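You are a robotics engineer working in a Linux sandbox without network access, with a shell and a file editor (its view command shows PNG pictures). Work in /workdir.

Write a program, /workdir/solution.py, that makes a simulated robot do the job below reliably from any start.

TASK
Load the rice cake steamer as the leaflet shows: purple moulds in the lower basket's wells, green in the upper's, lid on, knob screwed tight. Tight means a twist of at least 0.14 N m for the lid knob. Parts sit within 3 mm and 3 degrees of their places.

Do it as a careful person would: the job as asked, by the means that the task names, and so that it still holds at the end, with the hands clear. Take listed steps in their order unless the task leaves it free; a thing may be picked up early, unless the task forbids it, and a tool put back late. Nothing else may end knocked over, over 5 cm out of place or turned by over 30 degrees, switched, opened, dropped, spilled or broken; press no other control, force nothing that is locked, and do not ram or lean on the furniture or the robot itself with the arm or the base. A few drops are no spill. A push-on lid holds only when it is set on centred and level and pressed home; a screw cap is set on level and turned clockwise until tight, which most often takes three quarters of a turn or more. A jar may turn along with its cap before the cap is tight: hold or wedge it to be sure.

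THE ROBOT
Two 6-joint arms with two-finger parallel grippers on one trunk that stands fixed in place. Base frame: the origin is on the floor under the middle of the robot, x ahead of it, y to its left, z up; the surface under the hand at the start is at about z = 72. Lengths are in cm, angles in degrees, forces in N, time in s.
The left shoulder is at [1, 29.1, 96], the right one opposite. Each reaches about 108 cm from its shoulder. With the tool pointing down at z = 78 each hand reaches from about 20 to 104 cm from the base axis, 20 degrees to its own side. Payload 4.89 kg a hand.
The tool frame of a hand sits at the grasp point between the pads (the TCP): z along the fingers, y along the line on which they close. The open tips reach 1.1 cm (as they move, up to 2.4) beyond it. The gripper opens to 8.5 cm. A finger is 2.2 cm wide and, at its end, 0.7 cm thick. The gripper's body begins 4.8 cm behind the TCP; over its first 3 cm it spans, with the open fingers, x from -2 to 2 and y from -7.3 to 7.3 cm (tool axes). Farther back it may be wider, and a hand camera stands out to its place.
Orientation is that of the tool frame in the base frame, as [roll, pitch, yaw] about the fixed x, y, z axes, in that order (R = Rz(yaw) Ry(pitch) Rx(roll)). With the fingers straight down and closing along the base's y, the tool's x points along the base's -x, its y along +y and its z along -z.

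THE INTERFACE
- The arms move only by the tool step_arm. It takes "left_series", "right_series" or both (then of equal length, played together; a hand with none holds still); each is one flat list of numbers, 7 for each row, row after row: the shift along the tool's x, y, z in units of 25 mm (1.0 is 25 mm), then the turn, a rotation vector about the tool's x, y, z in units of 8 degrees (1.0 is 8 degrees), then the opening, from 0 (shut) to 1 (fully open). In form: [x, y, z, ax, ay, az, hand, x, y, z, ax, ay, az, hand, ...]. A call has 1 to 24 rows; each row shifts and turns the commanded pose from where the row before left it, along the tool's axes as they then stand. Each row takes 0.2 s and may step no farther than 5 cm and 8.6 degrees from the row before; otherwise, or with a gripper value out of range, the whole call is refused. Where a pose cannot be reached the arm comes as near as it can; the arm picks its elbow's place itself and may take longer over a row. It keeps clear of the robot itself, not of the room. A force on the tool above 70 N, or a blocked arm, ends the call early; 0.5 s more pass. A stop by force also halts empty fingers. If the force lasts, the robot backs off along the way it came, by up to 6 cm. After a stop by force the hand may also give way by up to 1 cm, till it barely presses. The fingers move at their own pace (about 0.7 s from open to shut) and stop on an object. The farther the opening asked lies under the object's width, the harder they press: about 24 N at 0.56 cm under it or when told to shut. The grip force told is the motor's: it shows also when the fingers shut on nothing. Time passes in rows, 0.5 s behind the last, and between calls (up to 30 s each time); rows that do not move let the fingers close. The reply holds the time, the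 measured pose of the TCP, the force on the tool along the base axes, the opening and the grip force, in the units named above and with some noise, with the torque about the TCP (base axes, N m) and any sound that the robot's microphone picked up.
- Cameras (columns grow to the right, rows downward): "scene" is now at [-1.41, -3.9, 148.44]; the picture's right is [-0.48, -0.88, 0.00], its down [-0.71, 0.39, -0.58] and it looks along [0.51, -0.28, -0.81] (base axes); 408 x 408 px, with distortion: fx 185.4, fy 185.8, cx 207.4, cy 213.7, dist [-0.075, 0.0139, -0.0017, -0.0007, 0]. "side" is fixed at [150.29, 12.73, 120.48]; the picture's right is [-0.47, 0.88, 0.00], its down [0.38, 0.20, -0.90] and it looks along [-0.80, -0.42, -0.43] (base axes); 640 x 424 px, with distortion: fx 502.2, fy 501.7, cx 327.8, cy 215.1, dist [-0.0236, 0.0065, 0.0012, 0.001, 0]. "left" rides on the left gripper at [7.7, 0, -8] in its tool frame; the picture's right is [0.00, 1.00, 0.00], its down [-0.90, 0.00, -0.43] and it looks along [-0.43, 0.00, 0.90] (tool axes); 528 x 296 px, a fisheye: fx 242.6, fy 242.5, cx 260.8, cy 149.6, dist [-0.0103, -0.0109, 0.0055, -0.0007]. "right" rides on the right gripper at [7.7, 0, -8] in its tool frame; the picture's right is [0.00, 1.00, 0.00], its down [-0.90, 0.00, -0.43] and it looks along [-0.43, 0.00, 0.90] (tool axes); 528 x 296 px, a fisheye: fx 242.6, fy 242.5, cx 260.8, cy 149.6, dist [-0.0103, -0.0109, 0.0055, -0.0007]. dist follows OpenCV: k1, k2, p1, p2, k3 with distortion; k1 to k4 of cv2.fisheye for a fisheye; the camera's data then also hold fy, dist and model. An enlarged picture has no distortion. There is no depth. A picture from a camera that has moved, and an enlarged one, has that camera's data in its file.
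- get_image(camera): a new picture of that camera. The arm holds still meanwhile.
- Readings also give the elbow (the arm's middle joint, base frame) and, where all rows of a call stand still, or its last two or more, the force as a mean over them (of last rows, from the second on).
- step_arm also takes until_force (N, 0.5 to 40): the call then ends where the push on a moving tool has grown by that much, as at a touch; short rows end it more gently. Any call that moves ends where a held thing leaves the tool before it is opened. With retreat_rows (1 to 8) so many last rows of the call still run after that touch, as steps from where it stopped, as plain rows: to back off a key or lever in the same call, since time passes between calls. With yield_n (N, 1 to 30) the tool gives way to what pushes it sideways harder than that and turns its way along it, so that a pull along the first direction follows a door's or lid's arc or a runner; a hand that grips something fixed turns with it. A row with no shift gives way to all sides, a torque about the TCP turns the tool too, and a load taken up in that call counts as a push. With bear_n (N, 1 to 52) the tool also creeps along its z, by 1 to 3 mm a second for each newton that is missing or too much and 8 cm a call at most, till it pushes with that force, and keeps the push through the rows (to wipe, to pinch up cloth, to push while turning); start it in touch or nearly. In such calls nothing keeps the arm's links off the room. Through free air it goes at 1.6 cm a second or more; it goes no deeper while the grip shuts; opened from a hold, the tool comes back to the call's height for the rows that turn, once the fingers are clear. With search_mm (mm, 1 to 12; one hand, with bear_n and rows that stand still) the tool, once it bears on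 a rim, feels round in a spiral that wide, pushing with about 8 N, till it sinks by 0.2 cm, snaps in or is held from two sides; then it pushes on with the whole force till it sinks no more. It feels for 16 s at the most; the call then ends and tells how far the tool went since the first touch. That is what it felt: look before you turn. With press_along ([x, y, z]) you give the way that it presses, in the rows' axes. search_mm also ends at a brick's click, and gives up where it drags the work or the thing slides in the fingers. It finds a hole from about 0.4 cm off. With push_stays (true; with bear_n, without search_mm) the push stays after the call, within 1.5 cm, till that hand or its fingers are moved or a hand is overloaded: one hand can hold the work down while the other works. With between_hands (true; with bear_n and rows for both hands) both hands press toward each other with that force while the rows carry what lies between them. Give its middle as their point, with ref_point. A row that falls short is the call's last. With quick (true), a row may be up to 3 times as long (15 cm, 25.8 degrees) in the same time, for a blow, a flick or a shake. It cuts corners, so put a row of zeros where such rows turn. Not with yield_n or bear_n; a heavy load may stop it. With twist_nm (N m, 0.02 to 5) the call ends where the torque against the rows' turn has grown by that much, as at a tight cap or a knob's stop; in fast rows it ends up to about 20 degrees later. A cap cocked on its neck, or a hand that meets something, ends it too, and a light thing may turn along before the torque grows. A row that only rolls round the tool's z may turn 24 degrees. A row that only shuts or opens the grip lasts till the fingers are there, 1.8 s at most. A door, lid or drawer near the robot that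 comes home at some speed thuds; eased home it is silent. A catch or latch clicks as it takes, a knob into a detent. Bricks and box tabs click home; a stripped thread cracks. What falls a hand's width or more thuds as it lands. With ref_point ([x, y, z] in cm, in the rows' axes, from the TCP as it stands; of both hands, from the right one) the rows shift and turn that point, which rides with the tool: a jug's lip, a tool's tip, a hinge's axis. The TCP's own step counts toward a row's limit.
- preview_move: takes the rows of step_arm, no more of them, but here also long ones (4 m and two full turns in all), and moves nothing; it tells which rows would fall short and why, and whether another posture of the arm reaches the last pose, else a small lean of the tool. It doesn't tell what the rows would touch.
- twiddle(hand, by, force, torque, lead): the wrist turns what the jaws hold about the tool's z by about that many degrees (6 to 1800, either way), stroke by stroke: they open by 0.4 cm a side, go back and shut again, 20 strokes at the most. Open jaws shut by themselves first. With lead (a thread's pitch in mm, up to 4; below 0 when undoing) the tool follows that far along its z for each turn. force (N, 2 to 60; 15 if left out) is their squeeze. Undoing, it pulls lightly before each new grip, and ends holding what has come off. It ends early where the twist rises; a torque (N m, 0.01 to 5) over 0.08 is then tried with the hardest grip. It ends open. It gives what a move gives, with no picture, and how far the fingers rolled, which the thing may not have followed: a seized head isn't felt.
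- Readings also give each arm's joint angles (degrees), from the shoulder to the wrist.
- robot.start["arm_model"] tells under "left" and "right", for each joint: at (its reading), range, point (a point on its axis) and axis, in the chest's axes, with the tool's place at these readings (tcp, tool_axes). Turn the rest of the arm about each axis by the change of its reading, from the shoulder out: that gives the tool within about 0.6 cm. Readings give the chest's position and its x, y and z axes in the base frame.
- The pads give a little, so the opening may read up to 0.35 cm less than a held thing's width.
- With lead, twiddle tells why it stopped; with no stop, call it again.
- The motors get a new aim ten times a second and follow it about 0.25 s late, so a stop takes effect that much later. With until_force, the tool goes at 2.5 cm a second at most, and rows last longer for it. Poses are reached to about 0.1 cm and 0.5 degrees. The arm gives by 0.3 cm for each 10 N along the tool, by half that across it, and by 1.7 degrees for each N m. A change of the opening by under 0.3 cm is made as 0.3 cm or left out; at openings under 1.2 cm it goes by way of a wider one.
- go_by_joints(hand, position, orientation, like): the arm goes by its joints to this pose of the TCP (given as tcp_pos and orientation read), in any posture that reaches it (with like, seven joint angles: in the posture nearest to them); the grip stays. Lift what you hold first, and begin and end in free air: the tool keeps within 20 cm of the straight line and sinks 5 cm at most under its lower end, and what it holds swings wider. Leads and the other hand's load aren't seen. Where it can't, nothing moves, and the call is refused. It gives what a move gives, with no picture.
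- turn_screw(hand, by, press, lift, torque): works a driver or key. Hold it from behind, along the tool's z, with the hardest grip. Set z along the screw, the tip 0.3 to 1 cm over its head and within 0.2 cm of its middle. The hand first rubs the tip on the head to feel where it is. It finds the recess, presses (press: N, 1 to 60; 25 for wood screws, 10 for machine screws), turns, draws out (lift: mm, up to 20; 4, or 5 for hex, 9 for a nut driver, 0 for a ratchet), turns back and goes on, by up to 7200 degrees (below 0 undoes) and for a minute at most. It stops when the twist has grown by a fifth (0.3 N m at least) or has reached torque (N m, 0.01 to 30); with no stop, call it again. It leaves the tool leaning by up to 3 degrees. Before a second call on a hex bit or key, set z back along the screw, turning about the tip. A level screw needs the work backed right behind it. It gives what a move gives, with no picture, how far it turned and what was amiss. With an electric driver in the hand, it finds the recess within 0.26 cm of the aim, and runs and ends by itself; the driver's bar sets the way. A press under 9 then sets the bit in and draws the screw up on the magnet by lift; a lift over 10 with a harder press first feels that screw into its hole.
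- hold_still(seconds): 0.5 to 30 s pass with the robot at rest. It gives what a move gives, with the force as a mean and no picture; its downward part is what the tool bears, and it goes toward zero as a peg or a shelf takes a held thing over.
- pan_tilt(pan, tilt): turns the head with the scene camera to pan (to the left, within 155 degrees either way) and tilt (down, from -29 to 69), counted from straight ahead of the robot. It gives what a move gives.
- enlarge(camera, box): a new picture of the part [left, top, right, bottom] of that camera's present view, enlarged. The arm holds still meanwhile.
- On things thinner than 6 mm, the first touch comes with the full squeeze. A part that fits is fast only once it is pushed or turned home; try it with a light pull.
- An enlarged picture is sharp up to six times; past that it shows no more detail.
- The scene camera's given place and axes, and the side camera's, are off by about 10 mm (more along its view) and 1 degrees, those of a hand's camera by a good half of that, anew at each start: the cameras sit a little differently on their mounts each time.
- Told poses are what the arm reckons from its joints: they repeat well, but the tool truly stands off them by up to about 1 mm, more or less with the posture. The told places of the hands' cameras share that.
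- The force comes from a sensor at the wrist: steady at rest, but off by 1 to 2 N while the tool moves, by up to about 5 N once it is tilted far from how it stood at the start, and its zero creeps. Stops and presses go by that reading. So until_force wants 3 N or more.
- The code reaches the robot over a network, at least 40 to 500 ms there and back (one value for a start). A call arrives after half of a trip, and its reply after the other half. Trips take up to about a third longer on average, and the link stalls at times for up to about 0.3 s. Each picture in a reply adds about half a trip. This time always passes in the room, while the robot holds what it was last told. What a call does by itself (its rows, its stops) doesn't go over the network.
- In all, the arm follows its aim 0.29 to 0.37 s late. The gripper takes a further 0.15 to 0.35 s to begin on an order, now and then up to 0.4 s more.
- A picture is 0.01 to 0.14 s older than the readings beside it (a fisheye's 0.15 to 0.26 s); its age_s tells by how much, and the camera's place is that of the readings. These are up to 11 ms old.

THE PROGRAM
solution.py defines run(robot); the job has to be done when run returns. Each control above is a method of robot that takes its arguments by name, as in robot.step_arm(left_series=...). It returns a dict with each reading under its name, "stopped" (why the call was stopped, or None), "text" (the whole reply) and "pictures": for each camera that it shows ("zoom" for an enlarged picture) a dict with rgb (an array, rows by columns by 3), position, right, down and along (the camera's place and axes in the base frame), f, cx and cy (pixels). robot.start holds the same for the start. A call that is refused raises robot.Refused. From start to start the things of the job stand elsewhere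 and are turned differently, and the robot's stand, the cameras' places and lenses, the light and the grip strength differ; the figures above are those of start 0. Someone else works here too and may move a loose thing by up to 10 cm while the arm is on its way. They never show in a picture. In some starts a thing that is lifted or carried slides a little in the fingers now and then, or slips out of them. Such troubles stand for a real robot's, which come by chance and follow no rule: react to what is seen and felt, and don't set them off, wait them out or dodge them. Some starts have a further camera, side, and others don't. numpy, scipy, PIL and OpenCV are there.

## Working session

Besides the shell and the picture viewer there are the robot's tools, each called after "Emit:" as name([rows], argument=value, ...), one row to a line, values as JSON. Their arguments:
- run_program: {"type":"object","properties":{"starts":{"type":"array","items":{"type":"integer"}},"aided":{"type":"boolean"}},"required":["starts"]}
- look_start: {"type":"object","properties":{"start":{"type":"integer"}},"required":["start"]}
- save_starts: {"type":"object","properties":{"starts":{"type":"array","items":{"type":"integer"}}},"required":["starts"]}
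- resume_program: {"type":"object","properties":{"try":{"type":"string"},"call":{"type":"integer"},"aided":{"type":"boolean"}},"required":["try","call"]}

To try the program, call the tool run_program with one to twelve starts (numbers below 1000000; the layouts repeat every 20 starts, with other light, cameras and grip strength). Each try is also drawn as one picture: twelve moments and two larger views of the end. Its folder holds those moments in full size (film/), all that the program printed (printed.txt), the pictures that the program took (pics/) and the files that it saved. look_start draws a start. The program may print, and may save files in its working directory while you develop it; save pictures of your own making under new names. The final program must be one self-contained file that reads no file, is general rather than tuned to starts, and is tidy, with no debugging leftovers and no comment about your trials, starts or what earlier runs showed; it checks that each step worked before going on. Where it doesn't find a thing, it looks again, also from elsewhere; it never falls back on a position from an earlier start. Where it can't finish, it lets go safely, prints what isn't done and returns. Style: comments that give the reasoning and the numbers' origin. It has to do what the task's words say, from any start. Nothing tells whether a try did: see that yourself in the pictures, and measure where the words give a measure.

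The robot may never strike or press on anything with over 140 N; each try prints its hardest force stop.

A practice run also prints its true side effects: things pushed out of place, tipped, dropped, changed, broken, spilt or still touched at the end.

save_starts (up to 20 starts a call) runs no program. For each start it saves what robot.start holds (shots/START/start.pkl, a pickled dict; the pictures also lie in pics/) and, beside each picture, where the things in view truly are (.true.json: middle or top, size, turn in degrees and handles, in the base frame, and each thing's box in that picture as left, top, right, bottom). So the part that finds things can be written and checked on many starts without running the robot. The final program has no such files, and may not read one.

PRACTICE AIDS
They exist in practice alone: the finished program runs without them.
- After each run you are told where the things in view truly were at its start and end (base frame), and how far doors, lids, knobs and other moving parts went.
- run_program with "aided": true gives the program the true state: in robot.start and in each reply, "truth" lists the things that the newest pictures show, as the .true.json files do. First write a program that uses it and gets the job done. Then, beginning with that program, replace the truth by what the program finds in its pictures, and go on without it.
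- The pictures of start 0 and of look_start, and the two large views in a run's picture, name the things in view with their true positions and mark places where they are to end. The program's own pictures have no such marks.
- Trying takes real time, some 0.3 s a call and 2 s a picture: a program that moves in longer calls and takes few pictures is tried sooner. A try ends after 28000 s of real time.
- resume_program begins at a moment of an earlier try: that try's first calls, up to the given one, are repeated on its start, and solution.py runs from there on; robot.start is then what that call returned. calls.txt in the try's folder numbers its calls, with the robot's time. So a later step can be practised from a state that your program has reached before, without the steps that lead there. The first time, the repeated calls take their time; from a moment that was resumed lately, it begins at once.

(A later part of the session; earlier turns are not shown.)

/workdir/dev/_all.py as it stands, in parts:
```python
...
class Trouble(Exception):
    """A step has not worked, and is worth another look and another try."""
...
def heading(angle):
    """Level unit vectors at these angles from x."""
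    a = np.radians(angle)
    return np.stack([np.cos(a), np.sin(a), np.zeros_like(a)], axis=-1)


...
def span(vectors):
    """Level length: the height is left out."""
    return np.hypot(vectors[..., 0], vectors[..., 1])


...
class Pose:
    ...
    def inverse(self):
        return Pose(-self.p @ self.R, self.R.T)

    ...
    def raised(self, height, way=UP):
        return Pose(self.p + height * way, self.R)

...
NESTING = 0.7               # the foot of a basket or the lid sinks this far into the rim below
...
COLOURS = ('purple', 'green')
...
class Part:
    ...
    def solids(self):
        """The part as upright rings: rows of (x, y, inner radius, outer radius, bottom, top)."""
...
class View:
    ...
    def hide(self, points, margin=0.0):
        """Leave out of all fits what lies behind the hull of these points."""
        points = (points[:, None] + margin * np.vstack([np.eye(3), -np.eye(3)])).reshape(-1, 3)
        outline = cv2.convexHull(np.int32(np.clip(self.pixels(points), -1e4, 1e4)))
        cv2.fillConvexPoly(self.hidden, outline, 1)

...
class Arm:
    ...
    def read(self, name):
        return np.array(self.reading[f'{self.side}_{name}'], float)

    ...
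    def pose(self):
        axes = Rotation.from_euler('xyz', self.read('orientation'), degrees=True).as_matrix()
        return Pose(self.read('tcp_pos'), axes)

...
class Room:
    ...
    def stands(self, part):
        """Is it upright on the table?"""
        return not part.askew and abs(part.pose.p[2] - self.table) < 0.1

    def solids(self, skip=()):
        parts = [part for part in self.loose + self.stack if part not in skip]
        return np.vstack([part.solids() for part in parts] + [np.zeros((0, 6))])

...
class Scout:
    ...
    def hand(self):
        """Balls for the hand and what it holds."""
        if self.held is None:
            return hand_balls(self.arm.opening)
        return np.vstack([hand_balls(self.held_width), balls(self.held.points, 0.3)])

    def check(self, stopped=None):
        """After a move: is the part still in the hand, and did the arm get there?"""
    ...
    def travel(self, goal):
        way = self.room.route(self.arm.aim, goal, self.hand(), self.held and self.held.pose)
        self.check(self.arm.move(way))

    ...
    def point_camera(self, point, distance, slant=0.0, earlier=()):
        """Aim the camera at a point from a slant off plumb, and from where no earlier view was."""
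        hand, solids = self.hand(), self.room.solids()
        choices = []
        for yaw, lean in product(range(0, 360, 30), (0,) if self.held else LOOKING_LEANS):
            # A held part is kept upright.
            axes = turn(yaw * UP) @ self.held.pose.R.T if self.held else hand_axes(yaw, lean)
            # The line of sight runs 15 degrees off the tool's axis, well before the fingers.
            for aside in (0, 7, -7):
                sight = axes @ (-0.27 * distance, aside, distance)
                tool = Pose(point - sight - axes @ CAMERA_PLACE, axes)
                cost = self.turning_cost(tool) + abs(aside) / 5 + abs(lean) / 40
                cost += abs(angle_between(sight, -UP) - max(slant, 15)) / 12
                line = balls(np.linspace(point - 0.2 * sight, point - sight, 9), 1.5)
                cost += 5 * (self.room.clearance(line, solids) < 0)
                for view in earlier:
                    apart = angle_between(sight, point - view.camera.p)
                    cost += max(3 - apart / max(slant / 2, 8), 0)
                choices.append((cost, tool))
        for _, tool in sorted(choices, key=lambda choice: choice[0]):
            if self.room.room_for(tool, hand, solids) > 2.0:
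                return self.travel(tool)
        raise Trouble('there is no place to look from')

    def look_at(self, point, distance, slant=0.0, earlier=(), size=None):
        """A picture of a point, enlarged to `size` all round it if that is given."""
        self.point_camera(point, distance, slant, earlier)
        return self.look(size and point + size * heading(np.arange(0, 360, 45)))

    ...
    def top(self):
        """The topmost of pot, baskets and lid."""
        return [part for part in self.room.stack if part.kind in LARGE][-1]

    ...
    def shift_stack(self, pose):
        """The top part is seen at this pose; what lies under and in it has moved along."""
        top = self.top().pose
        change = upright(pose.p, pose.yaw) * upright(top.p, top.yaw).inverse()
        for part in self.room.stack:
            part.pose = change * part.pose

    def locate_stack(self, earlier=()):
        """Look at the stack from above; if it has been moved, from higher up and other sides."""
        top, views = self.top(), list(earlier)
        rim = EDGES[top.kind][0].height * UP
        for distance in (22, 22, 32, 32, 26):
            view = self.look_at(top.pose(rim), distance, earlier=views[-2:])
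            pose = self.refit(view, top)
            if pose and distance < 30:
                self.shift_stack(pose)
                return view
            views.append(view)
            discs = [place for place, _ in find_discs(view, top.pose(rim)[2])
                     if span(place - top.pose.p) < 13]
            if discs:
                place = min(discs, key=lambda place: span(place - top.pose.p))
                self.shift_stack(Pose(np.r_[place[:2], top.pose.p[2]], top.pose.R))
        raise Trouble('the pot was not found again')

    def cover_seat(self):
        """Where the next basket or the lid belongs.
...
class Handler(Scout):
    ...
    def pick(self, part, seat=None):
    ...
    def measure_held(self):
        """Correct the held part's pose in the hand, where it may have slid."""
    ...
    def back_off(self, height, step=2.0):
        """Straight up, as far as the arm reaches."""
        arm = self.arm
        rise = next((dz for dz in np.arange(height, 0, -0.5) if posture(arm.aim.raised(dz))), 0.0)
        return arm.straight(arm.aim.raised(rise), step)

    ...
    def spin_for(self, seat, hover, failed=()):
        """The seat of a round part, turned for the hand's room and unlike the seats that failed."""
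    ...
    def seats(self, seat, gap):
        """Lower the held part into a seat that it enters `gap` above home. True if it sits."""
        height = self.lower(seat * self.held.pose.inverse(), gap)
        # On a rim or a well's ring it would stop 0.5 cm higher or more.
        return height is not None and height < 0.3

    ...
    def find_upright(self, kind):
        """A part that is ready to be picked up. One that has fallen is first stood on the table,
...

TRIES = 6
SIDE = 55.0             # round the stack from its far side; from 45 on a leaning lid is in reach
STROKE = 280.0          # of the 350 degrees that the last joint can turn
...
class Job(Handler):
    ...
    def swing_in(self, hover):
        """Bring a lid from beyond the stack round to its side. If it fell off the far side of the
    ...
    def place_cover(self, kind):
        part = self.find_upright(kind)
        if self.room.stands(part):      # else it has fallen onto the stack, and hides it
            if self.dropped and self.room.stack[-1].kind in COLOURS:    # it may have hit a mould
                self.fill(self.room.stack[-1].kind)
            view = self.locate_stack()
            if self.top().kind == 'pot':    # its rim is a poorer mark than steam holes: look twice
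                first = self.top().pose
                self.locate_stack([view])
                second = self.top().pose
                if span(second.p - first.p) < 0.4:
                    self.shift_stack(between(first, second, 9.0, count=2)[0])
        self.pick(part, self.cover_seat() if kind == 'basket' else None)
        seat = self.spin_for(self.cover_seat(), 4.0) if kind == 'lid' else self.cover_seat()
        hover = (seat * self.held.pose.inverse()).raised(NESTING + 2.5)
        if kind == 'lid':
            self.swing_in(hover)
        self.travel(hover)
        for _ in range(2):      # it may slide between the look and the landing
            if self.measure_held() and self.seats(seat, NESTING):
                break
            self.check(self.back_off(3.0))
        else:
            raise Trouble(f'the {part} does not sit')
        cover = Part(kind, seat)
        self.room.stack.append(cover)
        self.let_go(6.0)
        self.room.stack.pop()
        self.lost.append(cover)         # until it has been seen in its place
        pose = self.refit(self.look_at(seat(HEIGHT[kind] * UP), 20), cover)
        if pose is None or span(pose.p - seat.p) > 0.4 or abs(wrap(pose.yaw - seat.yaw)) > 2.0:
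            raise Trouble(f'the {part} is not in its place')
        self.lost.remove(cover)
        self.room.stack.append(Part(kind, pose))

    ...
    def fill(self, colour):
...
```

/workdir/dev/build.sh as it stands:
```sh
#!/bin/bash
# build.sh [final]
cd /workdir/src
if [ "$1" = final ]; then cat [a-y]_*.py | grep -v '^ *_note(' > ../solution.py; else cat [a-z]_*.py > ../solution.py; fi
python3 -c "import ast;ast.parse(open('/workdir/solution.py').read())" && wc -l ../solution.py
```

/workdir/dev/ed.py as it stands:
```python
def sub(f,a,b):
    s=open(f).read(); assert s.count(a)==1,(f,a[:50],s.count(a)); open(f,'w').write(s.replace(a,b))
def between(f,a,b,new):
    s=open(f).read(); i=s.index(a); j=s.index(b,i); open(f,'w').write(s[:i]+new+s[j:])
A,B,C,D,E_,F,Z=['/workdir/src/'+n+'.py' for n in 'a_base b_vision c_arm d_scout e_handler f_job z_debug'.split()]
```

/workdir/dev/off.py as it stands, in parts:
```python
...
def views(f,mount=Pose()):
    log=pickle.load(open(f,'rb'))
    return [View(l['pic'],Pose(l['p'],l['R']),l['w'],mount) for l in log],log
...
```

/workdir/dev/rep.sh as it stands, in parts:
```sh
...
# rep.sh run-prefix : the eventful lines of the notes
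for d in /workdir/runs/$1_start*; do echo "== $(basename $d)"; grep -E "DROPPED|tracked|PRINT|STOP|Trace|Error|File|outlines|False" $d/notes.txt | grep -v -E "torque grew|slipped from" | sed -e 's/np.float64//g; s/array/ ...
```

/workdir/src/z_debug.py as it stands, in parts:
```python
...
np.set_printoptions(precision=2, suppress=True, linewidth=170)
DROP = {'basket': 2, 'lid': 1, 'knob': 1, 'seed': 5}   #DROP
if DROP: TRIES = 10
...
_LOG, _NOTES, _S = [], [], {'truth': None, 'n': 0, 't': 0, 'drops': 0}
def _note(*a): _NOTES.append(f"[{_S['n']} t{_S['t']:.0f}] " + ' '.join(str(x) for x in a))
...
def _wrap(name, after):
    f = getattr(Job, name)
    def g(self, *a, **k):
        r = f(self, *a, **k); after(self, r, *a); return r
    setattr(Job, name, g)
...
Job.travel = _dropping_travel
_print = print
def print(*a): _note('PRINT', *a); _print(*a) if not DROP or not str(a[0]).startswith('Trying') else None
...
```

```bash
cd /workdir; sed -n '300,520p' src/b_vision.py
```

```text
    short, long = sorted(np.array(cv2.minAreaRect(outline)[1]) / across)
    area = cv2.contourArea(outline) / (np.pi / 4 * across ** 2)
    return 0.06 < area < 2.5 if kind in LARGE else area > 0.25 and short > 0.4 and long < 1.6


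def fill_out(view, outline, reach):
    """Steel that faces the table mirrors its red: grow a patch to the sharpest edge within reach."""
    patch = cv2.fillPoly(np.zeros_like(view.hidden), [outline], 1)
    outside = (cv2.distanceTransform(1 - patch, cv2.DIST_L2, 3) > reach) | (view.hidden > 0)
    seeds = np.int32(np.where(outside, 1, 2 * cv2.erode(patch, np.ones((3, 3)))))
    red = np.uint8(300 * np.clip(cv2.GaussianBlur(view.cues['red'], (0, 0), 1.0), 0.1, 0.85))
    grown = np.uint8(cv2.watershed(cv2.merge([red] * 3), seeds) == 2) | patch
    return max(cv2.findContours(grown, cv2.RETR_EXTERNAL, cv2.CHAIN_APPROX_NONE)[0], key=len)[:, 0]


def unclear(view, kind):
    """Where a part may reach without showing. The knob's sides pass for the table in deep shade."""
    light = view.cues['light']
    return (view.hidden > 0) | (light < np.median(light) - 0.7) & (kind == 'knob')


def fit_outlines(sightings, kind, middle, table):
    """Poses of a part, any way up, that suit its outlines: (misfit, pose), the best first.

    What is compared is how far outline and model reach in each of 24 directions of the picture.
    Where an outline ends at something unclear, the model may reach farther.
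    """
    points, targets = hull(kind), []
    points = points[span(points) > 0.5]     # the lid's stud is too thin to show
    for view, outline in sightings:
        if kind in LARGE:
            outline = fill_out(view, outline, 6 * view.focal / np.linalg.norm(view.camera.p - middle))
        reach = outline @ COMPASS.T
        beyond = np.int32(outline[reach.argmax(axis=0)] + 4 * COMPASS) + 5
        cut = np.pad(unclear(view, kind), 5, constant_values=True)[beyond[:, 1], beyond[:, 0]]
        targets.append((view, reach.max(axis=0), cut))

    def misfit(pose):
        placed, gaps = pose(points), []
        for view, reach, cut in targets:
            gap = (view.pixels(placed) @ COMPASS.T).max(axis=0) - reach
            gap *= np.linalg.norm(view.camera.p - pose.p) / view.focal
            gaps.append(np.where(cut, np.minimum(gap, 0), gap))
        return np.concatenate(gaps + [[min(placed[:, 2].min() - table, 0)] * 10])

    freedom = np.diag([10.0, 10.0, 10.0, 90.0, 90.0, 90.0])
    noise = RADIUS[kind] / 25
    tilt = 30 if kind in LARGE else 80
    fits = []
    for tip in (0 * UP, (180, 0, 0), *(tilt * heading(np.arange(0, 360, 60)))):
        for yaw in (0, 60, 120) if kind in PANS else (0,):
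            axes = turn(tip) @ turn(yaw * UP)
            pose = Pose(middle - axes[:, 2] * HEIGHT[kind] / 2, axes)
            for coarse in (8, 1):
                pose = adjust(pose, misfit, freedom, coarse * noise)
            fits.append((np.mean(np.minimum(np.abs(misfit(pose)) / noise, 4)), pose))
    return sorted(fits, key=lambda fit: fit[0])


def knob_mismatch(view, outline, pose):
    """The area in which a patch and the knob's silhouette differ, as a share of the patch's."""
    patch = cv2.fillPoly(np.zeros_like(view.hidden), [outline], 1) > 0
    circles = np.int32(view.pixels(pose(hull('knob')))).reshape(len(PROFILE['knob']), -1, 2)
    shape = np.zeros_like(view.hidden)
    for pair in zip(circles, circles[1:]):
        cv2.fillConvexPoly(shape, cv2.convexHull(np.vstack(pair)), 1)
    bare = ~unclear(view, 'knob') & (view.cues['is grey'] == 0)
    return np.where(shape > 0, bare, patch).sum() / patch.sum()


def fit_stray(sightings, kind, middle, table):
    """The pose of a part that has fallen or been moved, from (view, outline)s; None if none fits.

    Where its top shows, edges or steam holes are surer than outlines, which lack the faces that
    look down and so take on the table's colour.
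    """
    views = [view for view, _ in sightings]
    # The knob is nearly round every way, and only its waist tells how it lies. On the lid's dome
    # its mirror image spoils the outline, but there it can only have stayed by standing.
    if kind == 'knob' and middle[2] < table + HEIGHT['pot']:
        fits = [(np.mean([knob_mismatch(*sighting, pose) for sighting in sightings]), pose)
                for _, pose in fit_outlines(sightings, kind, middle, table)]
        mismatch, pose = min(fits, key=lambda fit: fit[0])
        _note('  knob outlines', [(round(m, 2), round(p.tilt)) for m, p in fits[:6]])
        return pose if mismatch < 0.22 else None

    def refine(guess):
        if kind == 'basket':
            fits = [fit_holes(view, guess, LOOSE) for view in views]
            pose, holes, _ = max(fits, key=lambda fit: len(fit[1]))
            support = len(holes) / 80
        else:
            pose, support = fit_edges(views, kind, guess, LOOSE, 2.0 if kind == 'lid' else 0.9)
        _note('  refine', kind, guess.p, round(guess.tilt), '->', pose.p, round(pose.tilt, 1), round(support, 2))
        return pose if support > 0.6 and pose(hull(kind))[:, 2].min() > table - 0.8 else None

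    pose = refine(Pose(middle - HEIGHT[kind] / 2 * UP))
    if pose:
        return pose
    fits = fit_outlines(sightings, kind, middle, table)
    _note('  outlines', [(round(m, 2), round(p.tilt)) for m, p in fits[:6]])
    for guess in [pose for _, pose in fits if pose.tilt < 70][:3]:
        pose = refine(guess)
        if pose:
            return pose
    misfit, pose = fits[0]
    return pose if misfit < 1.5 else None


def handle_yaw(views, pot):
    """The yaw of the line through a pot's handles (within 180 degrees), or None.

    A point belongs to a handle if no view shows the table behind it, at the height of the
    handle's top or of its underside. That carves out the handle's true width from any side.
    """
    angles = np.arange(0, 360, 0.25)
    top = HEIGHT['pot'] - HANDLE_DROP
    rings = np.array([[pot.p + radius * heading(angles) + height * UP for radius in (9.7, 9.85, 10.0)]
                      for height in (top - 0.1, top - HANDLE_THICKNESS + 0.1)])
    grey = np.array([view.sample('is grey', ring).mean(axis=0) for view in views for ring in rings])
    solid = np.fmin.reduce(grey, axis=0)
    half = np.degrees(np.arcsin(HANDLE_WIDTH / 2 / 9.85))
    off = np.abs(wrap(2 * (angles[:720, None] - angles))) / 2
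    pattern = np.where(off < half, 1.0, np.where(off < 2 * half, -1.0, 0.0))
    score = pattern @ np.nan_to_num(solid - 0.5) / np.abs(pattern).sum(axis=1) * 2
    best = angles[score.argmax()]
    if score.max() < 0.6:
        return None
    near = score > score.max() - 0.03       # the middle of the peak, which is flat on top
    return best + np.mean(wrap(2 * (angles[:720][near] - best))) / 2


def ground_grid(view, height, step):
    """A level grid at a height, over what a view shows well: out to 50 degrees from plumb."""
    drop = view.camera.p[2] - height
    return square_grid(round(1.2 * drop), step) + np.r_[view.camera.p[:2], height]


def round_spots(view, cue, height, radius, moat, step, least):
    """Middles of the discs of a cue at a height, around which the cue is absent over `moat`."""
    grid = ground_grid(view, height, step)
    image = view.sample(cue, grid)
    distance = span(square_grid(np.ceil(moat[1] / step) * step, step))
    inner, inner_shown = mean_under(image, (distance < radius) & (distance > 0.6 * radius - 1))
    outer, outer_shown = mean_under(image, (distance > moat[0]) & (distance < moat[1]))
    score = (inner - outer) * (inner_shown > 0.7) * (outer_shown > 0.6) * (inner > 0.8)
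    spots = []
    at = peaks(cv2.GaussianBlur(score, (0, 0), 1.5), least, 5)
    for spot in grid[at][np.argsort(-score[at])]:
        if all(span(spot - other) > 1.5 * radius for other in spots):
            spots.append(spot)
    return spots


def find_discs(view, rim_height):
    """Middles of the rims of pans or lids at about this height, each with its edge's support."""
    found = []
    rim = EDGES['pot'][0].height * UP
    for spot in round_spots(view, 'is thing', rim_height, 8.3, (8.8, 9.6), 0.3, 0.4):
        pose, support = fit_edges([view], 'pot', Pose(spot - rim), ANY_HEIGHT, 1.2)
        if support > 0.6 and abs(pose(rim)[2] - rim_height) < 2.0:
            found.append((pose(rim), support))
    return found


def detect(view, table):
    """All the upright parts that a view shows on the table. Plumb sightings weigh most."""
    found = []

    def keep(kind, place, support, yaw=0.0):
        slant = span(place - view.camera.p) / (view.camera.p[2] - table)
        found.append(Part(kind, upright(np.r_[place[:2], table], yaw), support / (1 + slant ** 2)))

    # How near its rim looks tells the flat lid from a pan; steam holes tell a basket from the pot.
    for place, support in find_discs(view, table + EDGES['lid'][0].height):
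        keep('lid', place, support)
    for place, support in find_discs(view, table + 5.0):
        basket, holes, _ = fit_holes(view, Pose(place - EDGES['basket'][0].height * UP), ANY_HEIGHT)
        if len(holes) >= 30:
            keep('basket', basket.p, support + len(holes) / 100, basket.yaw)
        else:
            keep('pot', place, support)
    # A mould or the knob is a spot of its colour and size with none of that colour around it.
    for kind, cue in (('purple', 'is purple'), ('green', 'is green'), ('knob', 'is grey')):
        radius, height = RADIUS[kind], HEIGHT[kind] - 0.4
        moat = (radius + 0.5, radius + 1.2)
        for spot in round_spots(view, cue, table + height, radius - 0.3, moat, 0.2, 0.7):
            pose, support = fit_edges([view], kind, Pose(spot - height * UP))
            if support > (0.6 if kind == 'knob' else 0.3):
                keep(kind, pose.p, support)
    return found


def find_leaflet(views, pot):
    """The middle of the leaflet's foot edge, with x along it and y toward the pot; or None.

    On the table's plane, that edge is where the table gives way to paper in every view, over
    just the leaflet's width. It faces the pot.
    """
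    step = 0.4
    along, across = np.moveaxis(square_grid(24.0, step)[..., :2], -1, 0)
    front = (np.abs(along) < LEAFLET_WIDTH / 2) & (across > 0.3) & (across < 2.0)
    sheet = (np.abs(along) < LEAFLET_WIDTH / 2) & (across < -0.3) & (across > -3.0)
    ends = (np.abs(along) > LEAFLET_WIDTH / 2 + 0.5) & (np.abs(across + 0.7) < 1.0)
    grid = square_grid(56.0, step)
    paper = np.fmin.reduce([view.sample('is grey', grid + pot.p) for view in views], axis=0)
    paper[span(grid) < PAN_RADIUS + 1] = np.nan
    middle = (len(grid) - 1) / 2
    best, best_score = None, 0.6
    for yaw in np.arange(0, 360, 2.0):
        spin = cv2.getRotationMatrix2D((middle, middle), yaw, 1.0)
        image = cv2.warpAffine(paper, spin, paper.shape, flags=cv2.INTER_NEAREST, borderValue=np.nan)
        (inner, shown), (before, _), (beside, _) = (mean_under(image, k) for k in (sheet, front, ends))
        score = (inner * shown - before - 0.3 * beside) * (grid[..., 1] < 0) * (span(grid) < 30)
        if score.max() > best_score:
            best_score = score.max()
            best = upright(pot.p, yaw) * Pose(grid.reshape(-1, 3)[score.argmax()])
    return best
```

```bash
cd /workdir/dev; python3 - <<'EOF'
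from ed import *
sub(D,'''        hand, solids = self.hand(), self.room.solids()
        choices = []
''','''        hand, solids = self.hand(), self.room.solids()
        # A held basket hangs to one side of the fingers, and the camera has to look past it.
        past = -1.4 * self.held.pose.p[1] if self.held else 0.0
        choices = []
''')
sub(D,"(-0.27 * distance, aside, distance)","(-0.27 * distance, past + aside, distance)")
sub(D,'''            view = self.look_at(top.pose(rim), distance, earlier=views[-2:])
''','''            view = self.look_at(top.pose(rim), distance, earlier=views[-2:])
            if self.held:
                view.hide(view.tool(self.held.points), 0.3)
''')
between(F,"        part = self.find_upright(kind)\n        if self.room.stands(part):","        cover = Part(kind, seat)",'''        part = self.find_upright(kind)
        located = self.room.stands(part)    # else it has fallen onto the stack, and hides it
        if located:
            if self.dropped and self.room.stack[-1].kind in COLOURS:    # it may have hit a mould
                self.fill(self.room.stack[-1].kind)
            view = self.locate_stack()
            if self.top().kind == 'pot':    # its rim is a poorer mark than steam holes: look twice
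                first = self.top().pose
                self.locate_stack([view])
                second = self.top().pose
                if span(second.p - first.p) < 0.4:
                    self.shift_stack(between(first, second, 9.0, count=2)[0])
        self.pick(part, self.cover_seat() if kind == 'basket' else None)
        for _ in range(3):      # it may slide in the fingers, or the stack may be moved meanwhile
            if kind == 'basket' and not located:    # the camera cannot see past the lid
                self.locate_stack()
            seat = self.spin_for(self.cover_seat(), 4.0) if kind == 'lid' else self.cover_seat()
            hover = (seat * self.held.pose.inverse()).raised(NESTING + 2.5)
            if kind == 'lid':
                self.swing_in(hover)
            self.travel(hover)
            if self.measure_held() and self.seats(seat, NESTING):
                break
            self.check(self.back_off(3.0))
            located = False
        else:
            raise Trouble(f'the {part} does not sit')
''')
sub(F,"TRIES = 6\n","TRIES = 8\n")
sub(Z,"DROP = {'basket': 2, 'lid': 1, 'knob': 1, 'seed': 5}   #DROP","DROP = {'basket': 2, 'seed': 5}   #DROP")
# a test of locating the stack with a basket in the hand
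s=open(Z).read()
s=s.replace("_print = print","""def _after_pick(s, r, p, *a):
    if DROP and p.kind == 'basket' and a and a[0] is not None and _S['rng'].random() < 0.5:
        e = _S['rng'].uniform(1, 8) * heading(_S['rng'].uniform(0, 360)); _note('MISPLACED', e); s.shift_stack(s.top().pose.raised(1, e))
_wrap('pick', _after_pick)
_print = print""")
open(Z,'w').write(s)
EOF
./build.sh
```

```text
2059 ../solution.py
```

Emit:
run_program(starts=[130,139,126,127,128,112], aided=true)

```text
start 130: the program ran to its end; ended at 287 s after 190 calls; force stops 0; side effects: none; picture: runs/031_start130/film.png
truly, at the start (base frame, cm): steamer pot middle [72.0, -32.7, 74.7], turned -180.0 degrees; steamer basket middle [99.5, -35.1, 74.4], turned 154.0 degrees; purple cake mould middle [86.6, -19.2, 73.4], turned 89.0 degrees; purple cake mould middle [93.1, -12.6, 73.4], turned 155.0 degrees; purple cake mould middle [80.9, -13.0, 73.4], turned 165.0 degrees; purple cake mould middle [50.5, -15.4, 73.4], turned 40.0 degrees; purple cake mould middle [67.7, -17.4, 73.4], turned 165.0 degrees; steamer basket middle [48.3, -33.4, 74.4], turned -147.0 degrees; green cake mould middle [29.5, -24.9, 73.4], turned 88.0 degrees; green cake mould middle [42.0, -13.0, 73.4], turned 107.0 degrees; green cake mould middle [61.2, -15.6, 73.4], turned -155.0 degrees; green cake mould middle [32.4, -13.1, 73.4], turned 147.0 degrees; green cake mould middle [63.8, -9.4, 73.4], turned -3.0 degrees; steamer lid middle [107.2, -19.7, 73.9], turned -180.0 degrees; lid knob middle [30.8, -45.2, 73.4], turned -169.0 degrees; steamer leaflet middle [72.0, -53.8, 85.3], turned -180.0 degrees
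truly, at the end (base frame, cm): steamer pot middle [70.7, -32.4, 74.7], turned 176.0 degrees; steamer basket middle [88.2, -30.8, 76.7], turned -152.0 degrees; purple cake mould middle [84.9, -14.7, 73.6], turned 122.0 degrees; purple cake mould middle [93.1, -12.6, 73.4], turned 155.0 degrees; purple cake mould middle [80.9, -13.0, 73.4], turned 165.0 degrees; purple cake mould middle [50.5, -15.4, 73.4], turned 40.0 degrees; purple cake mould middle [67.7, -17.4, 73.4], turned 165.0 degrees; steamer basket middle [48.3, -33.4, 74.4], turned -147.0 degrees; green cake mould middle [29.5, -24.9, 73.4], turned 88.0 degrees; green cake mould middle [42.0, -13.0, 73.4], turned 107.0 degrees; green cake mould middle [61.2, -15.6, 73.4], turned -155.0 degrees; green cake mould middle [32.4, -13.1, 73.4], turned 147.0 degrees; green cake mould middle [63.8, -9.4, 73.4], turned -3.0 degrees; steamer lid middle [107.2, -19.7, 73.9], turned -180.0 degrees; lid knob middle [30.8, -45.2, 73.4], turned -169.0 degrees; steamer leaflet middle [72.0, -53.8, 85.3], turned -180.0 degrees
Stopped: there is no place to set the basket down. Not done: the lower basket, the purple moulds, the upper basket, the green moulds, the lid, the knob.

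start 139: the program ran to its end; ended at 643 s after 337 calls; force stops 0; side effects: none; picture: runs/031_start139/film.png
truly, at the start (base frame, cm): steamer pot middle [72.0, -32.7, 74.7], turned -180.0 degrees; steamer basket middle [95.2, -35.9, 74.4], turned 142.0 degrees; purple cake mould middle [80.9, -19.1, 73.4], turned 168.0 degrees; purple cake mould middle [91.7, -17.9, 73.4], turned 160.0 degrees; purple cake mould middle [71.2, -20.2, 73.4], turned -80.0 degrees; purple cake mould middle [87.5, -10.0, 73.4], turned 122.0 degrees; purple cake mould middle [77.6, -12.4, 73.4], turned -56.0 degrees; steamer basket middle [48.5, -35.9, 74.4], turned -142.0 degrees; green cake mould middle [49.6, -15.7, 73.4], turned 135.0 degrees; green cake mould middle [37.0, -9.1, 73.4], turned 124.0 degrees; green cake mould middle [29.0, -23.4, 73.4], turned 16.0 degrees; green cake mould middle [64.0, -15.2, 73.4], turned -91.0 degrees; green cake mould middle [39.5, -18.6, 73.4], turned -123.0 degrees; steamer lid middle [108.5, -20.0, 73.9], turned 175.0 degrees; lid knob middle [27.6, -30.1, 73.4], turned 153.0 degrees; steamer leaflet middle [72.0, -53.9, 85.3], turned -180.0 degrees
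truly, at the end (base frame, cm): steamer pot middle [72.0, -32.7, 74.7], turned 180.0 degrees; steamer basket middle [71.9, -32.7, 79.1], turned 180.0 degrees; purple cake mould middle [74.7, -29.0, 78.5], turned -132.0 degrees; purple cake mould middle [71.9, -37.4, 78.5], turned -160.0 degrees; purple cake mould middle [67.6, -34.1, 78.5], turned -160.0 degrees; purple cake mould middle [76.4, -34.1, 78.5], turned -157.0 degrees; purple cake mould middle [69.1, -28.9, 78.5], turned 14.0 degrees; steamer basket middle [72.0, -32.7, 83.2], turned -180.0 degrees; green cake mould middle [76.4, -34.2, 82.6], turned -145.0 degrees; green cake mould middle [74.7, -28.9, 82.6], turned 175.0 degrees; green cake mould middle [67.7, -34.1, 82.6], turned -104.0 degrees; green cake mould middle [71.9, -37.4, 82.6], turned -51.0 degrees; green cake mould middle [69.2, -28.9, 82.6], turned -53.0 degrees; steamer lid middle [72.0, -32.8, 86.8], turned 168.0 degrees; lid knob middle [72.0, -32.8, 89.1], turned 77.0 degrees; steamer leaflet middle [72.0, -53.9, 85.3], turned -180.0 degrees
The knob is tight at 0.23 N m.
The steamer is loaded and closed.

start 126: the program ran to its end; ended at 816 s after 444 calls; force stops 0; side effects: none; picture: runs/031_start126/film.png
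truly, at the start (base frame, cm): steamer pot middle [72.0, -32.7, 74.7], turned -180.0 degrees; steamer basket middle [95.2, -35.9, 74.4], turned 142.0 degrees; purple cake mould middle [74.0, -11.0, 73.4], turned -30.0 degrees; purple cake mould middle [88.6, -19.0, 73.4], turned -10.0 degrees; purple cake mould middle [80.7, -14.4, 73.4], turned 167.0 degrees; purple cake mould middle [95.2, -15.7, 73.4], turned -27.0 degrees; purple cake mould middle [64.7, -17.2, 73.4], turned -166.0 degrees; steamer basket middle [48.5, -35.9, 74.4], turned -142.0 degrees; green cake mould middle [37.0, -12.9, 73.4], turned 130.0 degrees; green cake mould middle [67.2, -9.9, 73.4], turned 55.0 degrees; green cake mould middle [28.7, -12.9, 73.4], turned -55.0 degrees; green cake mould middle [56.5, -18.0, 73.4], turned 146.0 degrees; green cake mould middle [71.2, -19.3, 73.4], turned 11.0 degrees; steamer lid middle [108.9, -18.6, 73.9], turned -176.0 degrees; lid knob middle [29.8, -27.6, 73.4], turned 126.0 degrees; steamer leaflet middle [72.5, -54.2, 85.3], turned 179.0 degrees
truly, at the end (base frame, cm): steamer pot middle [72.0, -32.7, 74.7], turned 180.0 degrees; steamer basket middle [72.1, -32.7, 79.1], turned -180.0 degrees; purple cake mould middle [69.4, -29.0, 78.5], turned 61.0 degrees; purple cake mould middle [76.6, -34.1, 78.5], turned -120.0 degrees; purple cake mould middle [74.8, -29.0, 78.5], turned 149.0 degrees; purple cake mould middle [72.1, -37.3, 78.5], turned -87.0 degrees; purple cake mould middle [67.8, -34.1, 78.5], turned -123.0 degrees; steamer basket middle [72.1, -32.8, 83.2], turned 180.0 degrees; green cake mould middle [69.4, -28.9, 82.6], turned -169.0 degrees; green cake mould middle [72.2, -37.3, 82.6], turned 25.0 degrees; green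 cake mould middle [67.8, -34.1, 82.6], turned 165.0 degrees; green cake mould middle [74.9, -29.0, 82.6], turned -144.0 degrees; green cake mould middle [76.5, -34.3, 82.6], turned 90.0 degrees; steamer lid middle [72.1, -32.9, 86.8], turned -175.0 degrees; lid knob middle [72.1, -32.9, 89.1], turned 45.0 degrees; steamer leaflet middle [72.5, -54.2, 85.3], turned 179.0 degrees
The knob is tight at 0.23 N m.
The steamer is loaded and closed.

start 127: the program ran to its end; ended at 1253 s after 755 calls; force stops 1, the hardest at 73 N; side effects: rs lid on the floor; picture: runs/031_start127/film.png
truly, at the start (base frame, cm): steamer pot middle [72.0, -32.7, 74.7], turned -180.0 degrees; steamer basket middle [96.6, -35.6, 74.4], turned 148.0 degrees; purple cake mould middle [86.2, -18.1, 73.4], turned 166.0 degrees; purple cake mould middle [76.0, -11.1, 73.4], turned -61.0 degrees; purple cake mould middle [67.5, -13.6, 73.4], turned -123.0 degrees; purple cake mould middle [76.4, -19.9, 73.4], turned -121.0 degrees; purple cake mould middle [57.6, -15.9, 73.4], turned -132.0 degrees; steamer basket middle [48.5, -35.9, 74.4], turned -142.0 degrees; green cake mould middle [36.6, -10.4, 73.4], turned -49.0 degrees; green cake mould middle [30.5, -42.1, 73.4], turned -156.0 degrees; green cake mould middle [43.7, -14.2, 73.4], turned -117.0 degrees; green cake mould middle [29.1, -10.6, 73.4], turned -126.0 degrees; green cake mould middle [49.9, -13.0, 73.4], turned 177.0 degrees; steamer lid middle [105.6, -18.5, 73.9], turned -180.0 degrees; lid knob middle [29.9, -34.4, 73.4], turned 0.0 degrees; steamer leaflet middle [72.0, -53.8, 85.3], turned -180.0 degrees
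truly, at the end (base frame, cm): steamer pot middle [71.9, -33.0, 74.7], turned 179.0 degrees; steamer basket middle [71.9, -33.2, 79.1], turned 179.0 degrees; purple cake mould middle [71.9, -37.8, 78.5], turned -125.0 degrees; purple cake mould middle [76.3, -34.8, 78.5], turned -161.0 degrees; purple cake mould middle [69.2, -29.4, 78.5], turned -53.0 degrees; purple cake mould middle [74.7, -29.5, 78.5], turned -131.0 degrees; purple cake mould middle [67.6, -34.6, 78.5], turned 98.0 degrees; steamer basket middle [71.9, -33.4, 83.2], turned 179.0 degrees; green cake mould middle [74.7, -29.7, 82.6], turned -2.0 degrees; green cake mould middle [67.6, -34.7, 82.6], turned -147.0 degrees; green cake mould middle [76.3, -34.9, 82.6], turned -43.0 degrees; green cake mould middle [69.3, -29.6, 82.6], turned -70.0 degrees; green cake mould middle [71.8, -38.0, 82.6], turned -144.0 degrees; steamer lid middle [94.9, 69.1, 1.9], turned -106.0 degrees; lid knob middle [94.9, 69.1, 4.6], turned 129.0 degrees
Stopped: there is no place to look from. Not done: the knob.

start 128: the program ran to its end; ended at 695 s after 352 calls; force stops 0; side effects: none; picture: runs/031_start128/film.png
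truly, at the start (base frame, cm): steamer pot middle [72.0, -32.7, 74.7], turned -180.0 degrees; steamer basket middle [98.7, -34.3, 74.4], turned 135.0 degrees; purple cake mould middle [81.8, -14.7, 73.4], turned 81.0 degrees; purple cake mould middle [75.3, -11.1, 73.4], turned -10.0 degrees; purple cake mould middle [93.7, -14.9, 73.4], turned -21.0 degrees; purple cake mould middle [74.8, -18.5, 73.4], turned 72.0 degrees; purple cake mould middle [39.3, -10.5, 73.4], turned 12.0 degrees; steamer basket middle [46.3, -32.7, 74.4], turned -153.0 degrees; green cake mould middle [26.5, -17.9, 73.4], turned 111.0 degrees; green cake mould middle [67.7, -18.4, 73.4], turned 85.0 degrees; green cake mould middle [49.4, -12.5, 73.4], turned 111.0 degrees; green cake mould middle [26.5, -32.4, 73.4], turned -149.0 degrees; green cake mould middle [27.5, -10.4, 73.4], turned 156.0 degrees; steamer lid middle [107.2, -19.6, 73.9], turned -180.0 degrees; lid knob middle [29.2, -25.1, 73.4], turned 125.0 degrees; steamer leaflet middle [72.0, -53.8, 85.3], turned -180.0 degrees
truly, at the end (base frame, cm): steamer pot middle [72.0, -32.7, 74.7], turned 180.0 degrees; steamer basket middle [72.1, -32.6, 79.1], turned -179.0 degrees; purple cake mould middle [76.6, -34.0, 78.5], turned 150.0 degrees; purple cake mould middle [74.8, -28.7, 78.5], turned 50.0 degrees; purple cake mould middle [72.2, -37.3, 78.5], turned -51.0 degrees; purple cake mould middle [69.3, -29.0, 78.5], turned 102.0 degrees; purple cake mould middle [67.8, -34.1, 78.5], turned 62.0 degrees; steamer basket middle [72.0, -32.5, 83.2], turned -179.0 degrees; green cake mould middle [69.2, -28.9, 82.6], turned 171.0 degrees; green cake mould middle [72.1, -37.2, 82.6], turned 25.0 degrees; green cake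 mould middle [76.5, -33.9, 82.6], turned -179.0 degrees; green cake mould middle [67.6, -34.0, 82.6], turned -119.0 degrees; green cake mould middle [74.6, -28.7, 82.6], turned 25.0 degrees; steamer lid middle [72.1, -32.5, 86.8], turned 172.0 degrees; lid knob middle [72.1, -32.5, 89.1], turned 50.0 degrees; steamer leaflet middle [72.0, -53.8, 85.3], turned -180.0 degrees
The knob is tight at 0.24 N m.
The steamer is loaded and closed.

start 112: the program ran to its end; ended at 719 s after 397 calls; force stops 0; side effects: none; picture: runs/031_start112/film.png
truly, at the start (base frame, cm): steamer pot middle [72.0, -32.7, 74.7], turned -180.0 degrees; steamer basket middle [95.2, -35.9, 74.4], turned 142.0 degrees; purple cake mould middle [84.5, -19.1, 73.4], turned 6.0 degrees; purple cake mould middle [91.9, -19.0, 73.4], turned -82.0 degrees; purple cake mould middle [64.8, -12.3, 73.4], turned -39.0 degrees; purple cake mould middle [74.4, -17.5, 73.4], turned -39.0 degrees; purple cake mould middle [89.0, -12.3, 73.4], turned -54.0 degrees; steamer basket middle [48.5, -35.9, 74.4], turned -142.0 degrees; green cake mould middle [41.0, -11.8, 73.4], turned 66.0 degrees; green cake mould middle [30.7, -16.5, 73.4], turned -32.0 degrees; green cake mould middle [51.6, -16.8, 73.4], turned -75.0 degrees; green cake mould middle [37.9, -18.5, 73.4], turned 178.0 degrees; green cake mould middle [51.4, -10.7, 73.4], turned -79.0 degrees; steamer lid middle [105.8, -19.3, 73.9], turned 173.0 degrees; lid knob middle [29.4, -28.4, 73.4], turned 52.0 degrees; steamer leaflet middle [70.5, -54.3, 85.3], turned -180.0 degrees
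truly, at the end (base frame, cm): steamer pot middle [72.0, -32.7, 74.7], turned 180.0 degrees; steamer basket middle [72.1, -32.7, 79.1], turned 180.0 degrees; purple cake mould middle [74.9, -28.9, 78.5], turned 66.0 degrees; purple cake mould middle [72.2, -37.3, 78.5], turned -22.0 degrees; purple cake mould middle [67.7, -34.1, 78.5], turned -169.0 degrees; purple cake mould middle [69.4, -29.0, 78.5], turned -109.0 degrees; purple cake mould middle [76.6, -34.1, 78.5], turned -154.0 degrees; steamer basket middle [72.2, -32.8, 83.2], turned -180.0 degrees; green cake mould middle [74.9, -29.0, 82.6], turned 67.0 degrees; green cake mould middle [67.8, -34.3, 82.6], turned -163.0 degrees; green cake mould middle [76.7, -34.2, 82.6], turned -16.0 degrees; green cake mould middle [69.4, -29.1, 82.6], turned -112.0 degrees; green cake mould middle [72.2, -37.5, 82.6], turned -109.0 degrees; steamer lid middle [72.2, -32.9, 86.8], turned 162.0 degrees; lid knob middle [72.2, -32.9, 89.1], turned -28.0 degrees; steamer leaflet middle [70.5, -54.3, 85.3], turned -180.0 degrees
The knob is tight at 0.22 N m.
The steamer is loaded and closed.
```

```bash
cd /workdir; grep -n "picked lid" runs/031_start127/notes.txt | head -2; awk '/picked lid/{f=1} f' runs/031_start127/notes.txt | sed -e 's/np.float64//g; s/array//g; s/  */ /g' | cut -c1-260 | head -40; echo; grep -v -E "well |held (purple|green)|picked (purple|green)" runs/031_start130/notes.txt | sed -e 's/np.float64//g; s/array//g; s/  */ /g' | cut -c1-180 | head -70
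```

```text
94:[291 t511] picked lid [105.63 -18.46  72.02] err [0.03 0.04 0.07] tilt 0.0/0 [-2.44  0.    4.92] 28.2 0.55
[291 t511] picked lid [105.63 -18.46 72.02] err [0.03 0.04 0.07] tilt 0.0/0 [-2.44 0. 4.92] 28.2 0.55
[293 t515] held lid True [-2.42 0.06 5.02] 28.3 err [ 0.05 -0.01 -0.03] tilt 0.3/0
[296 t521] lowered -0.02 [ 0.02 0.01 -0.02] [-1.1 -1. -0.7]
[300 t526] refit lid err [0.02 0.05 0.07] tilt 0.0/0
[302 t527] refit lid err [0.02 0.05 0.07] tilt 0.0/0
[304 t531] refit knob None
[304 t531] PRINT Trying again: the knob is not where it was.
[318 t551] tracked knob [48.06 -5.7 73.37] -> [(([ 29.94, -34.36, 73.37]), 'err [ 0.04 0.04 -0.03] tilt 0.0/0')] 1
[320 t554] refit lid err [0.01 0.08 0.07] tilt 0.0/0
[327 t568] picked knob [ 29.91 -34.36 72.02] err [ 0.01 0.04 -0.03] tilt 0.0/0 [-0.38 -0. 3.57] 11.8 3.24
[329 t572] held knob True [-0.41 -0.02 3.79] 11.8 err [-0.05 0.07 -0.31] tilt 0.3/0
[331 t577] lowered None [ 0.02 0. -0.92] [-2.2 -0.2 2.5]
[331 t577] PRINT Trying again: the stud was not felt under the knob.
[333 t582] STOP stopped in row 12 (right hand): the force on the tool passed its limit at 73 N ( [] [75.25, -17.95, 83.85] 1.44
[333 t582] PRINT Trying again: the knob slipped from the fingers.
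[336 t588] STOP ['heard: thud, thud'] [76.3, -18.84, 100.96] 8.52
[347 t602] refine knob [ 76.98 -27.91 88.12] 0 -> [ 76.28 -27.6 86.09] 3.5 0.71
[347 t602] tracked knob [ 75.51 -18.29 81.41] -> [(([ 76.27, -27.52, 87.43]), 'err [-18.63 -96.62 82.83] tilt 3.5/0')] 1
[347 t602] PRINT Trying again: there is no room to grip the knob.
[361 t621] refine knob [ 73.53 -24.73 88.12] 0 -> [ 73.83 -24.6 89.04] 11.9 0.41
[361 t621] outlines [((1.79), 91), ((1.9), 73), ((1.91), 76), ((1.93), 72), ((1.94), 156), ((1.95), 147)]
[361 t621] refine knob [ 71.49 -26.79 86.05] 15 -> [ 71.12 -27.17 86.1 ] 9.1 0.63
[361 t621] tracked knob [ 76.27 -27.52 87.43] -> [(([ 71.2 , -26.98, 87.43]), 'err [-23.7 -96.08 82.83] tilt 9.1/0')] 1
[361 t621] PRINT Trying again: there is no room to grip the knob.
[380 t652] refine knob [ 74.55 -26.55 88.12] 0 -> [ 74.4 -25.83 87.75] 9.8 0.54
[380 t652] outlines [((1.93), 59), ((1.95), 56), ((2.03), 75), ((2.03), 75), ((2.09), 82), ((2.24), 124)]
[380 t652] refine knob [ 75.76 -28.93 85.99] 59 -> [ 75.84 -28.82 86.41] 67.7 0.4
[380 t652] refine knob [ 75.72 -28.96 85.95] 56 -> [ 75.76 -28.9 86.03] 55.6 0.36
[380 t652] tracked knob [ 71.2 -26.98 87.43] -> [] 0
[394 t675] refine knob [ 74.99 -26.22 88.12] 0 -> [ 74.44 -26.56 88.6 ] 39.3 0.39
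[394 t675] outlines [((1.89), 141), ((1.98), 96), ((1.98), 66), ((2.01), 22), ((2.01), 22), ((2.1), 160)]
[394 t675] refine knob [ 72.59 -27.92 89.61] 66 -> [ 72.43 -27.64 89.26] 58.4 0.48
[394 t675] refine knob [ 74.35 -26.95 88.98] 22 -> [ 73.11 -27.14 87.93] 15.4 0.56
[394 t675] refine knob [ 74.35 -26.95 88.99] 22 -> [ 73.07 -27.19 88. ] 17.9 0.54
[394 t675] tracked knob [ 78.34 -30.11 74.72] -> [] 0
[408 t699] refine knob [ 76.64 -35.83 88.12] 0 -> [ 77.46 -35.42 89.85] 20.1 0.52
[408 t699] outlines [((2.55), 127), ((2.55), 148), ((2.63), 40), ((2.65), 68), ((2.67), 84), ((2.68), 38)]
[408 t699] refine knob [ 74.95 -33.62 85.56] 40 -> [ 75.15 -33.38 85.41] 12.6 0.56
[408 t699] refine knob [ 77.08 -33.69 86. ] 68 -> [ 76.84 -33.24 85.95] 66.3 0.33
[408 t699] refine knob [ 75.3 -33.27 85.44] 38 -> [ 75.5 -33.1 85.59] 12.7 0.51

[21 t43] survey [-0.47 -0.12 0.39] [ 0.33 -0.4 0. ] 72.04 bbgggggklppppp [ 73.01 -44.22 72.04]
[23 t56] refit pot err [0.04 0.06 0.04] tilt 0.0/0 yaw 0.1
[25 t61] refit pot err [0. 0.13 0.04] tilt 0.0/0 yaw 0.4
[27 t63] refit basket err [0.05 0.13 0.04] tilt 0.0/0 yaw 0.2
[32 t72] picked basket [ 99.55 -34.97 72.04] err [0.05 0.13 0.04] tilt 0.0/0 yaw 0.2 [-0.01 -8.3 4.32] 0.1 0.39
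[32 t72] MISPLACED [-5. 3.26 0. ]
[35 t77] DROPPED basket 7 12 0 [ 78.03 -31.3 80.76]
[37 t80] PRINT Trying again: the basket slipped from the fingers.
[50 t101] refine basket [ 75.68 -32.25 72.04] 0 -> [ 83.05 -27.83 75.5 ] 25.8 1.98
[50 t101] tracked basket [ 78.03 -31.29 88.16] -> [(([ 84.03, -27.47, 77.66]), 'err [-0.07 0.03 0.06] tilt 25.8/26 yaw 0.5')] 14
[57 t114] picked basket [ 83.05 -27.83 75.5 ] err [-0.07 0.03 0.06] tilt 25.8/26 yaw 0.5 [-0. 8.3 4.22] 0.3 0.37
[60 t118] lowered 3.71 [0. 0.04 3.71] [ 0.4 -0.9 -2.7]
[64 t122] lowered 3.74 [-0.03 0.08 3.74] [ 0.4 -0.5 -1.8]
[68 t127] lowered 3.13 [-0.01 -0.07 3.13] [-0.6 -1.1 -1.6]
[69 t129] PRINT Trying again: there is no place to set the basket down.
[73 t134] lowered 3.32 [ 0.01 -0.01 3.32] [ 0.8 -0.3 -0.2]
[77 t139] lowered 3.69 [0.02 0.04 3.69] [-0.9 -0.2 -1.3]
[81 t144] lowered 3.08 [ 0.03 -0.03 3.08] [ 0. -1. -1.]
[82 t145] PRINT Trying again: there is no place to set the basket down.
[86 t150] lowered 3.3 [0.05 0.02 3.3 ] [ 0.5 0.1 -0.8]
[90 t155] lowered 3.71 [ 0.01 -0.02 3.71] [ 0.2 -0.3 -1.4]
[94 t160] lowered 3.1 [ 0. -0.05 3.1 ] [ 0. -0.9 -2.1]
[95 t161] PRINT Trying again: there is no place to set the basket down.
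[99 t167] lowered 3.3 [ 0.05 -0.01 3.3 ] [-0.5 -0.6 -1.9]
[103 t172] lowered 3.68 [ 0.02 -0.01 3.68] [ 0.5 -0.8 -1.8]
[107 t176] lowered 3.07 [0.02 0. 3.07] [ 0.4 -0.5 -1.8]
[108 t178] PRINT Trying again: there is no place to set the basket down.
[112 t183] lowered 3.3 [ 0.01 -0.04 3.3 ] [ 0.2 -0.3 -1. ]
[116 t188] lowered 3.65 [ 0.11 -0.02 3.65] [ 0.3 0.3 -0.4]
[120 t193] lowered 3.04 [0.03 0.01 3.04] [ 0.3 -1.1 -2.7]
[121 t194] PRINT Trying again: there is no place to set the basket down.
[125 t200] lowered 3.29 [0.07 0.06 3.29] [ 0. -0.4 -1.3]
[129 t204] lowered 3.68 [-0.03 0.02 3.68] [ 0.3 -0.1 -1.2]
[133 t210] lowered 3.05 [ 0. -0.01 3.05] [-0.4 -0.8 -0.7]
[134 t211] PRINT Trying again: there is no place to set the basket down.
[138 t216] lowered 3.25 [0.04 0.04 3.25] [ 0.4 -0.9 -0.8]
[142 t221] lowered 3.68 [ 0.01 -0.02 3.68] [-0.2 -0.2 -1.4]
[146 t226] lowered 3.02 [ 0.01 -0.01 3.02] [-0.4 0. -1.6]
[147 t227] PRINT Trying again: there is no place to set the basket down.
[151 t232] lowered 3.27 [ 0.02 -0.03 3.27] [-0.2 -0.9 -1.1]
[155 t237] lowered 3.68 [0.03 0.01 3.68] [-0.5 -1.1 -2.2]
[159 t242] lowered 3.01 [-0.03 -0.01 3.01] [-0.2 -0.7 -2.2]
[160 t244] PRINT Trying again: there is no place to set the basket down.
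[164 t249] lowered 3.2 [0.05 0.02 3.2 ] [-0.2 0.6 -2.2]
[168 t254] lowered 3.63 [ 0.01 -0.02 3.63] [ 1. -0.2 -0.9]
[172 t259] lowered 2.95 [0.02 0.01 2.95] [-0.7 -0.9 -1.5]
[173 t260] PRINT Stopped: there is no place to set the basket down. Not done: the lower basket, the purple moulds, the upper basket, the green moulds, the lid, the knob.
[177 t266] lowered 3.24 [-0.02 -0.01 3.24] [-0.1 -1.1 -1.8]
[181 t270] lowered 3.62 [0. 0. 3.62] [ 0.5 -0.7 -1.7]
[185 t276] lowered 2.97 [ 0.02 -0.02 2.97] [ 0.3 0.1 -1.9]
```

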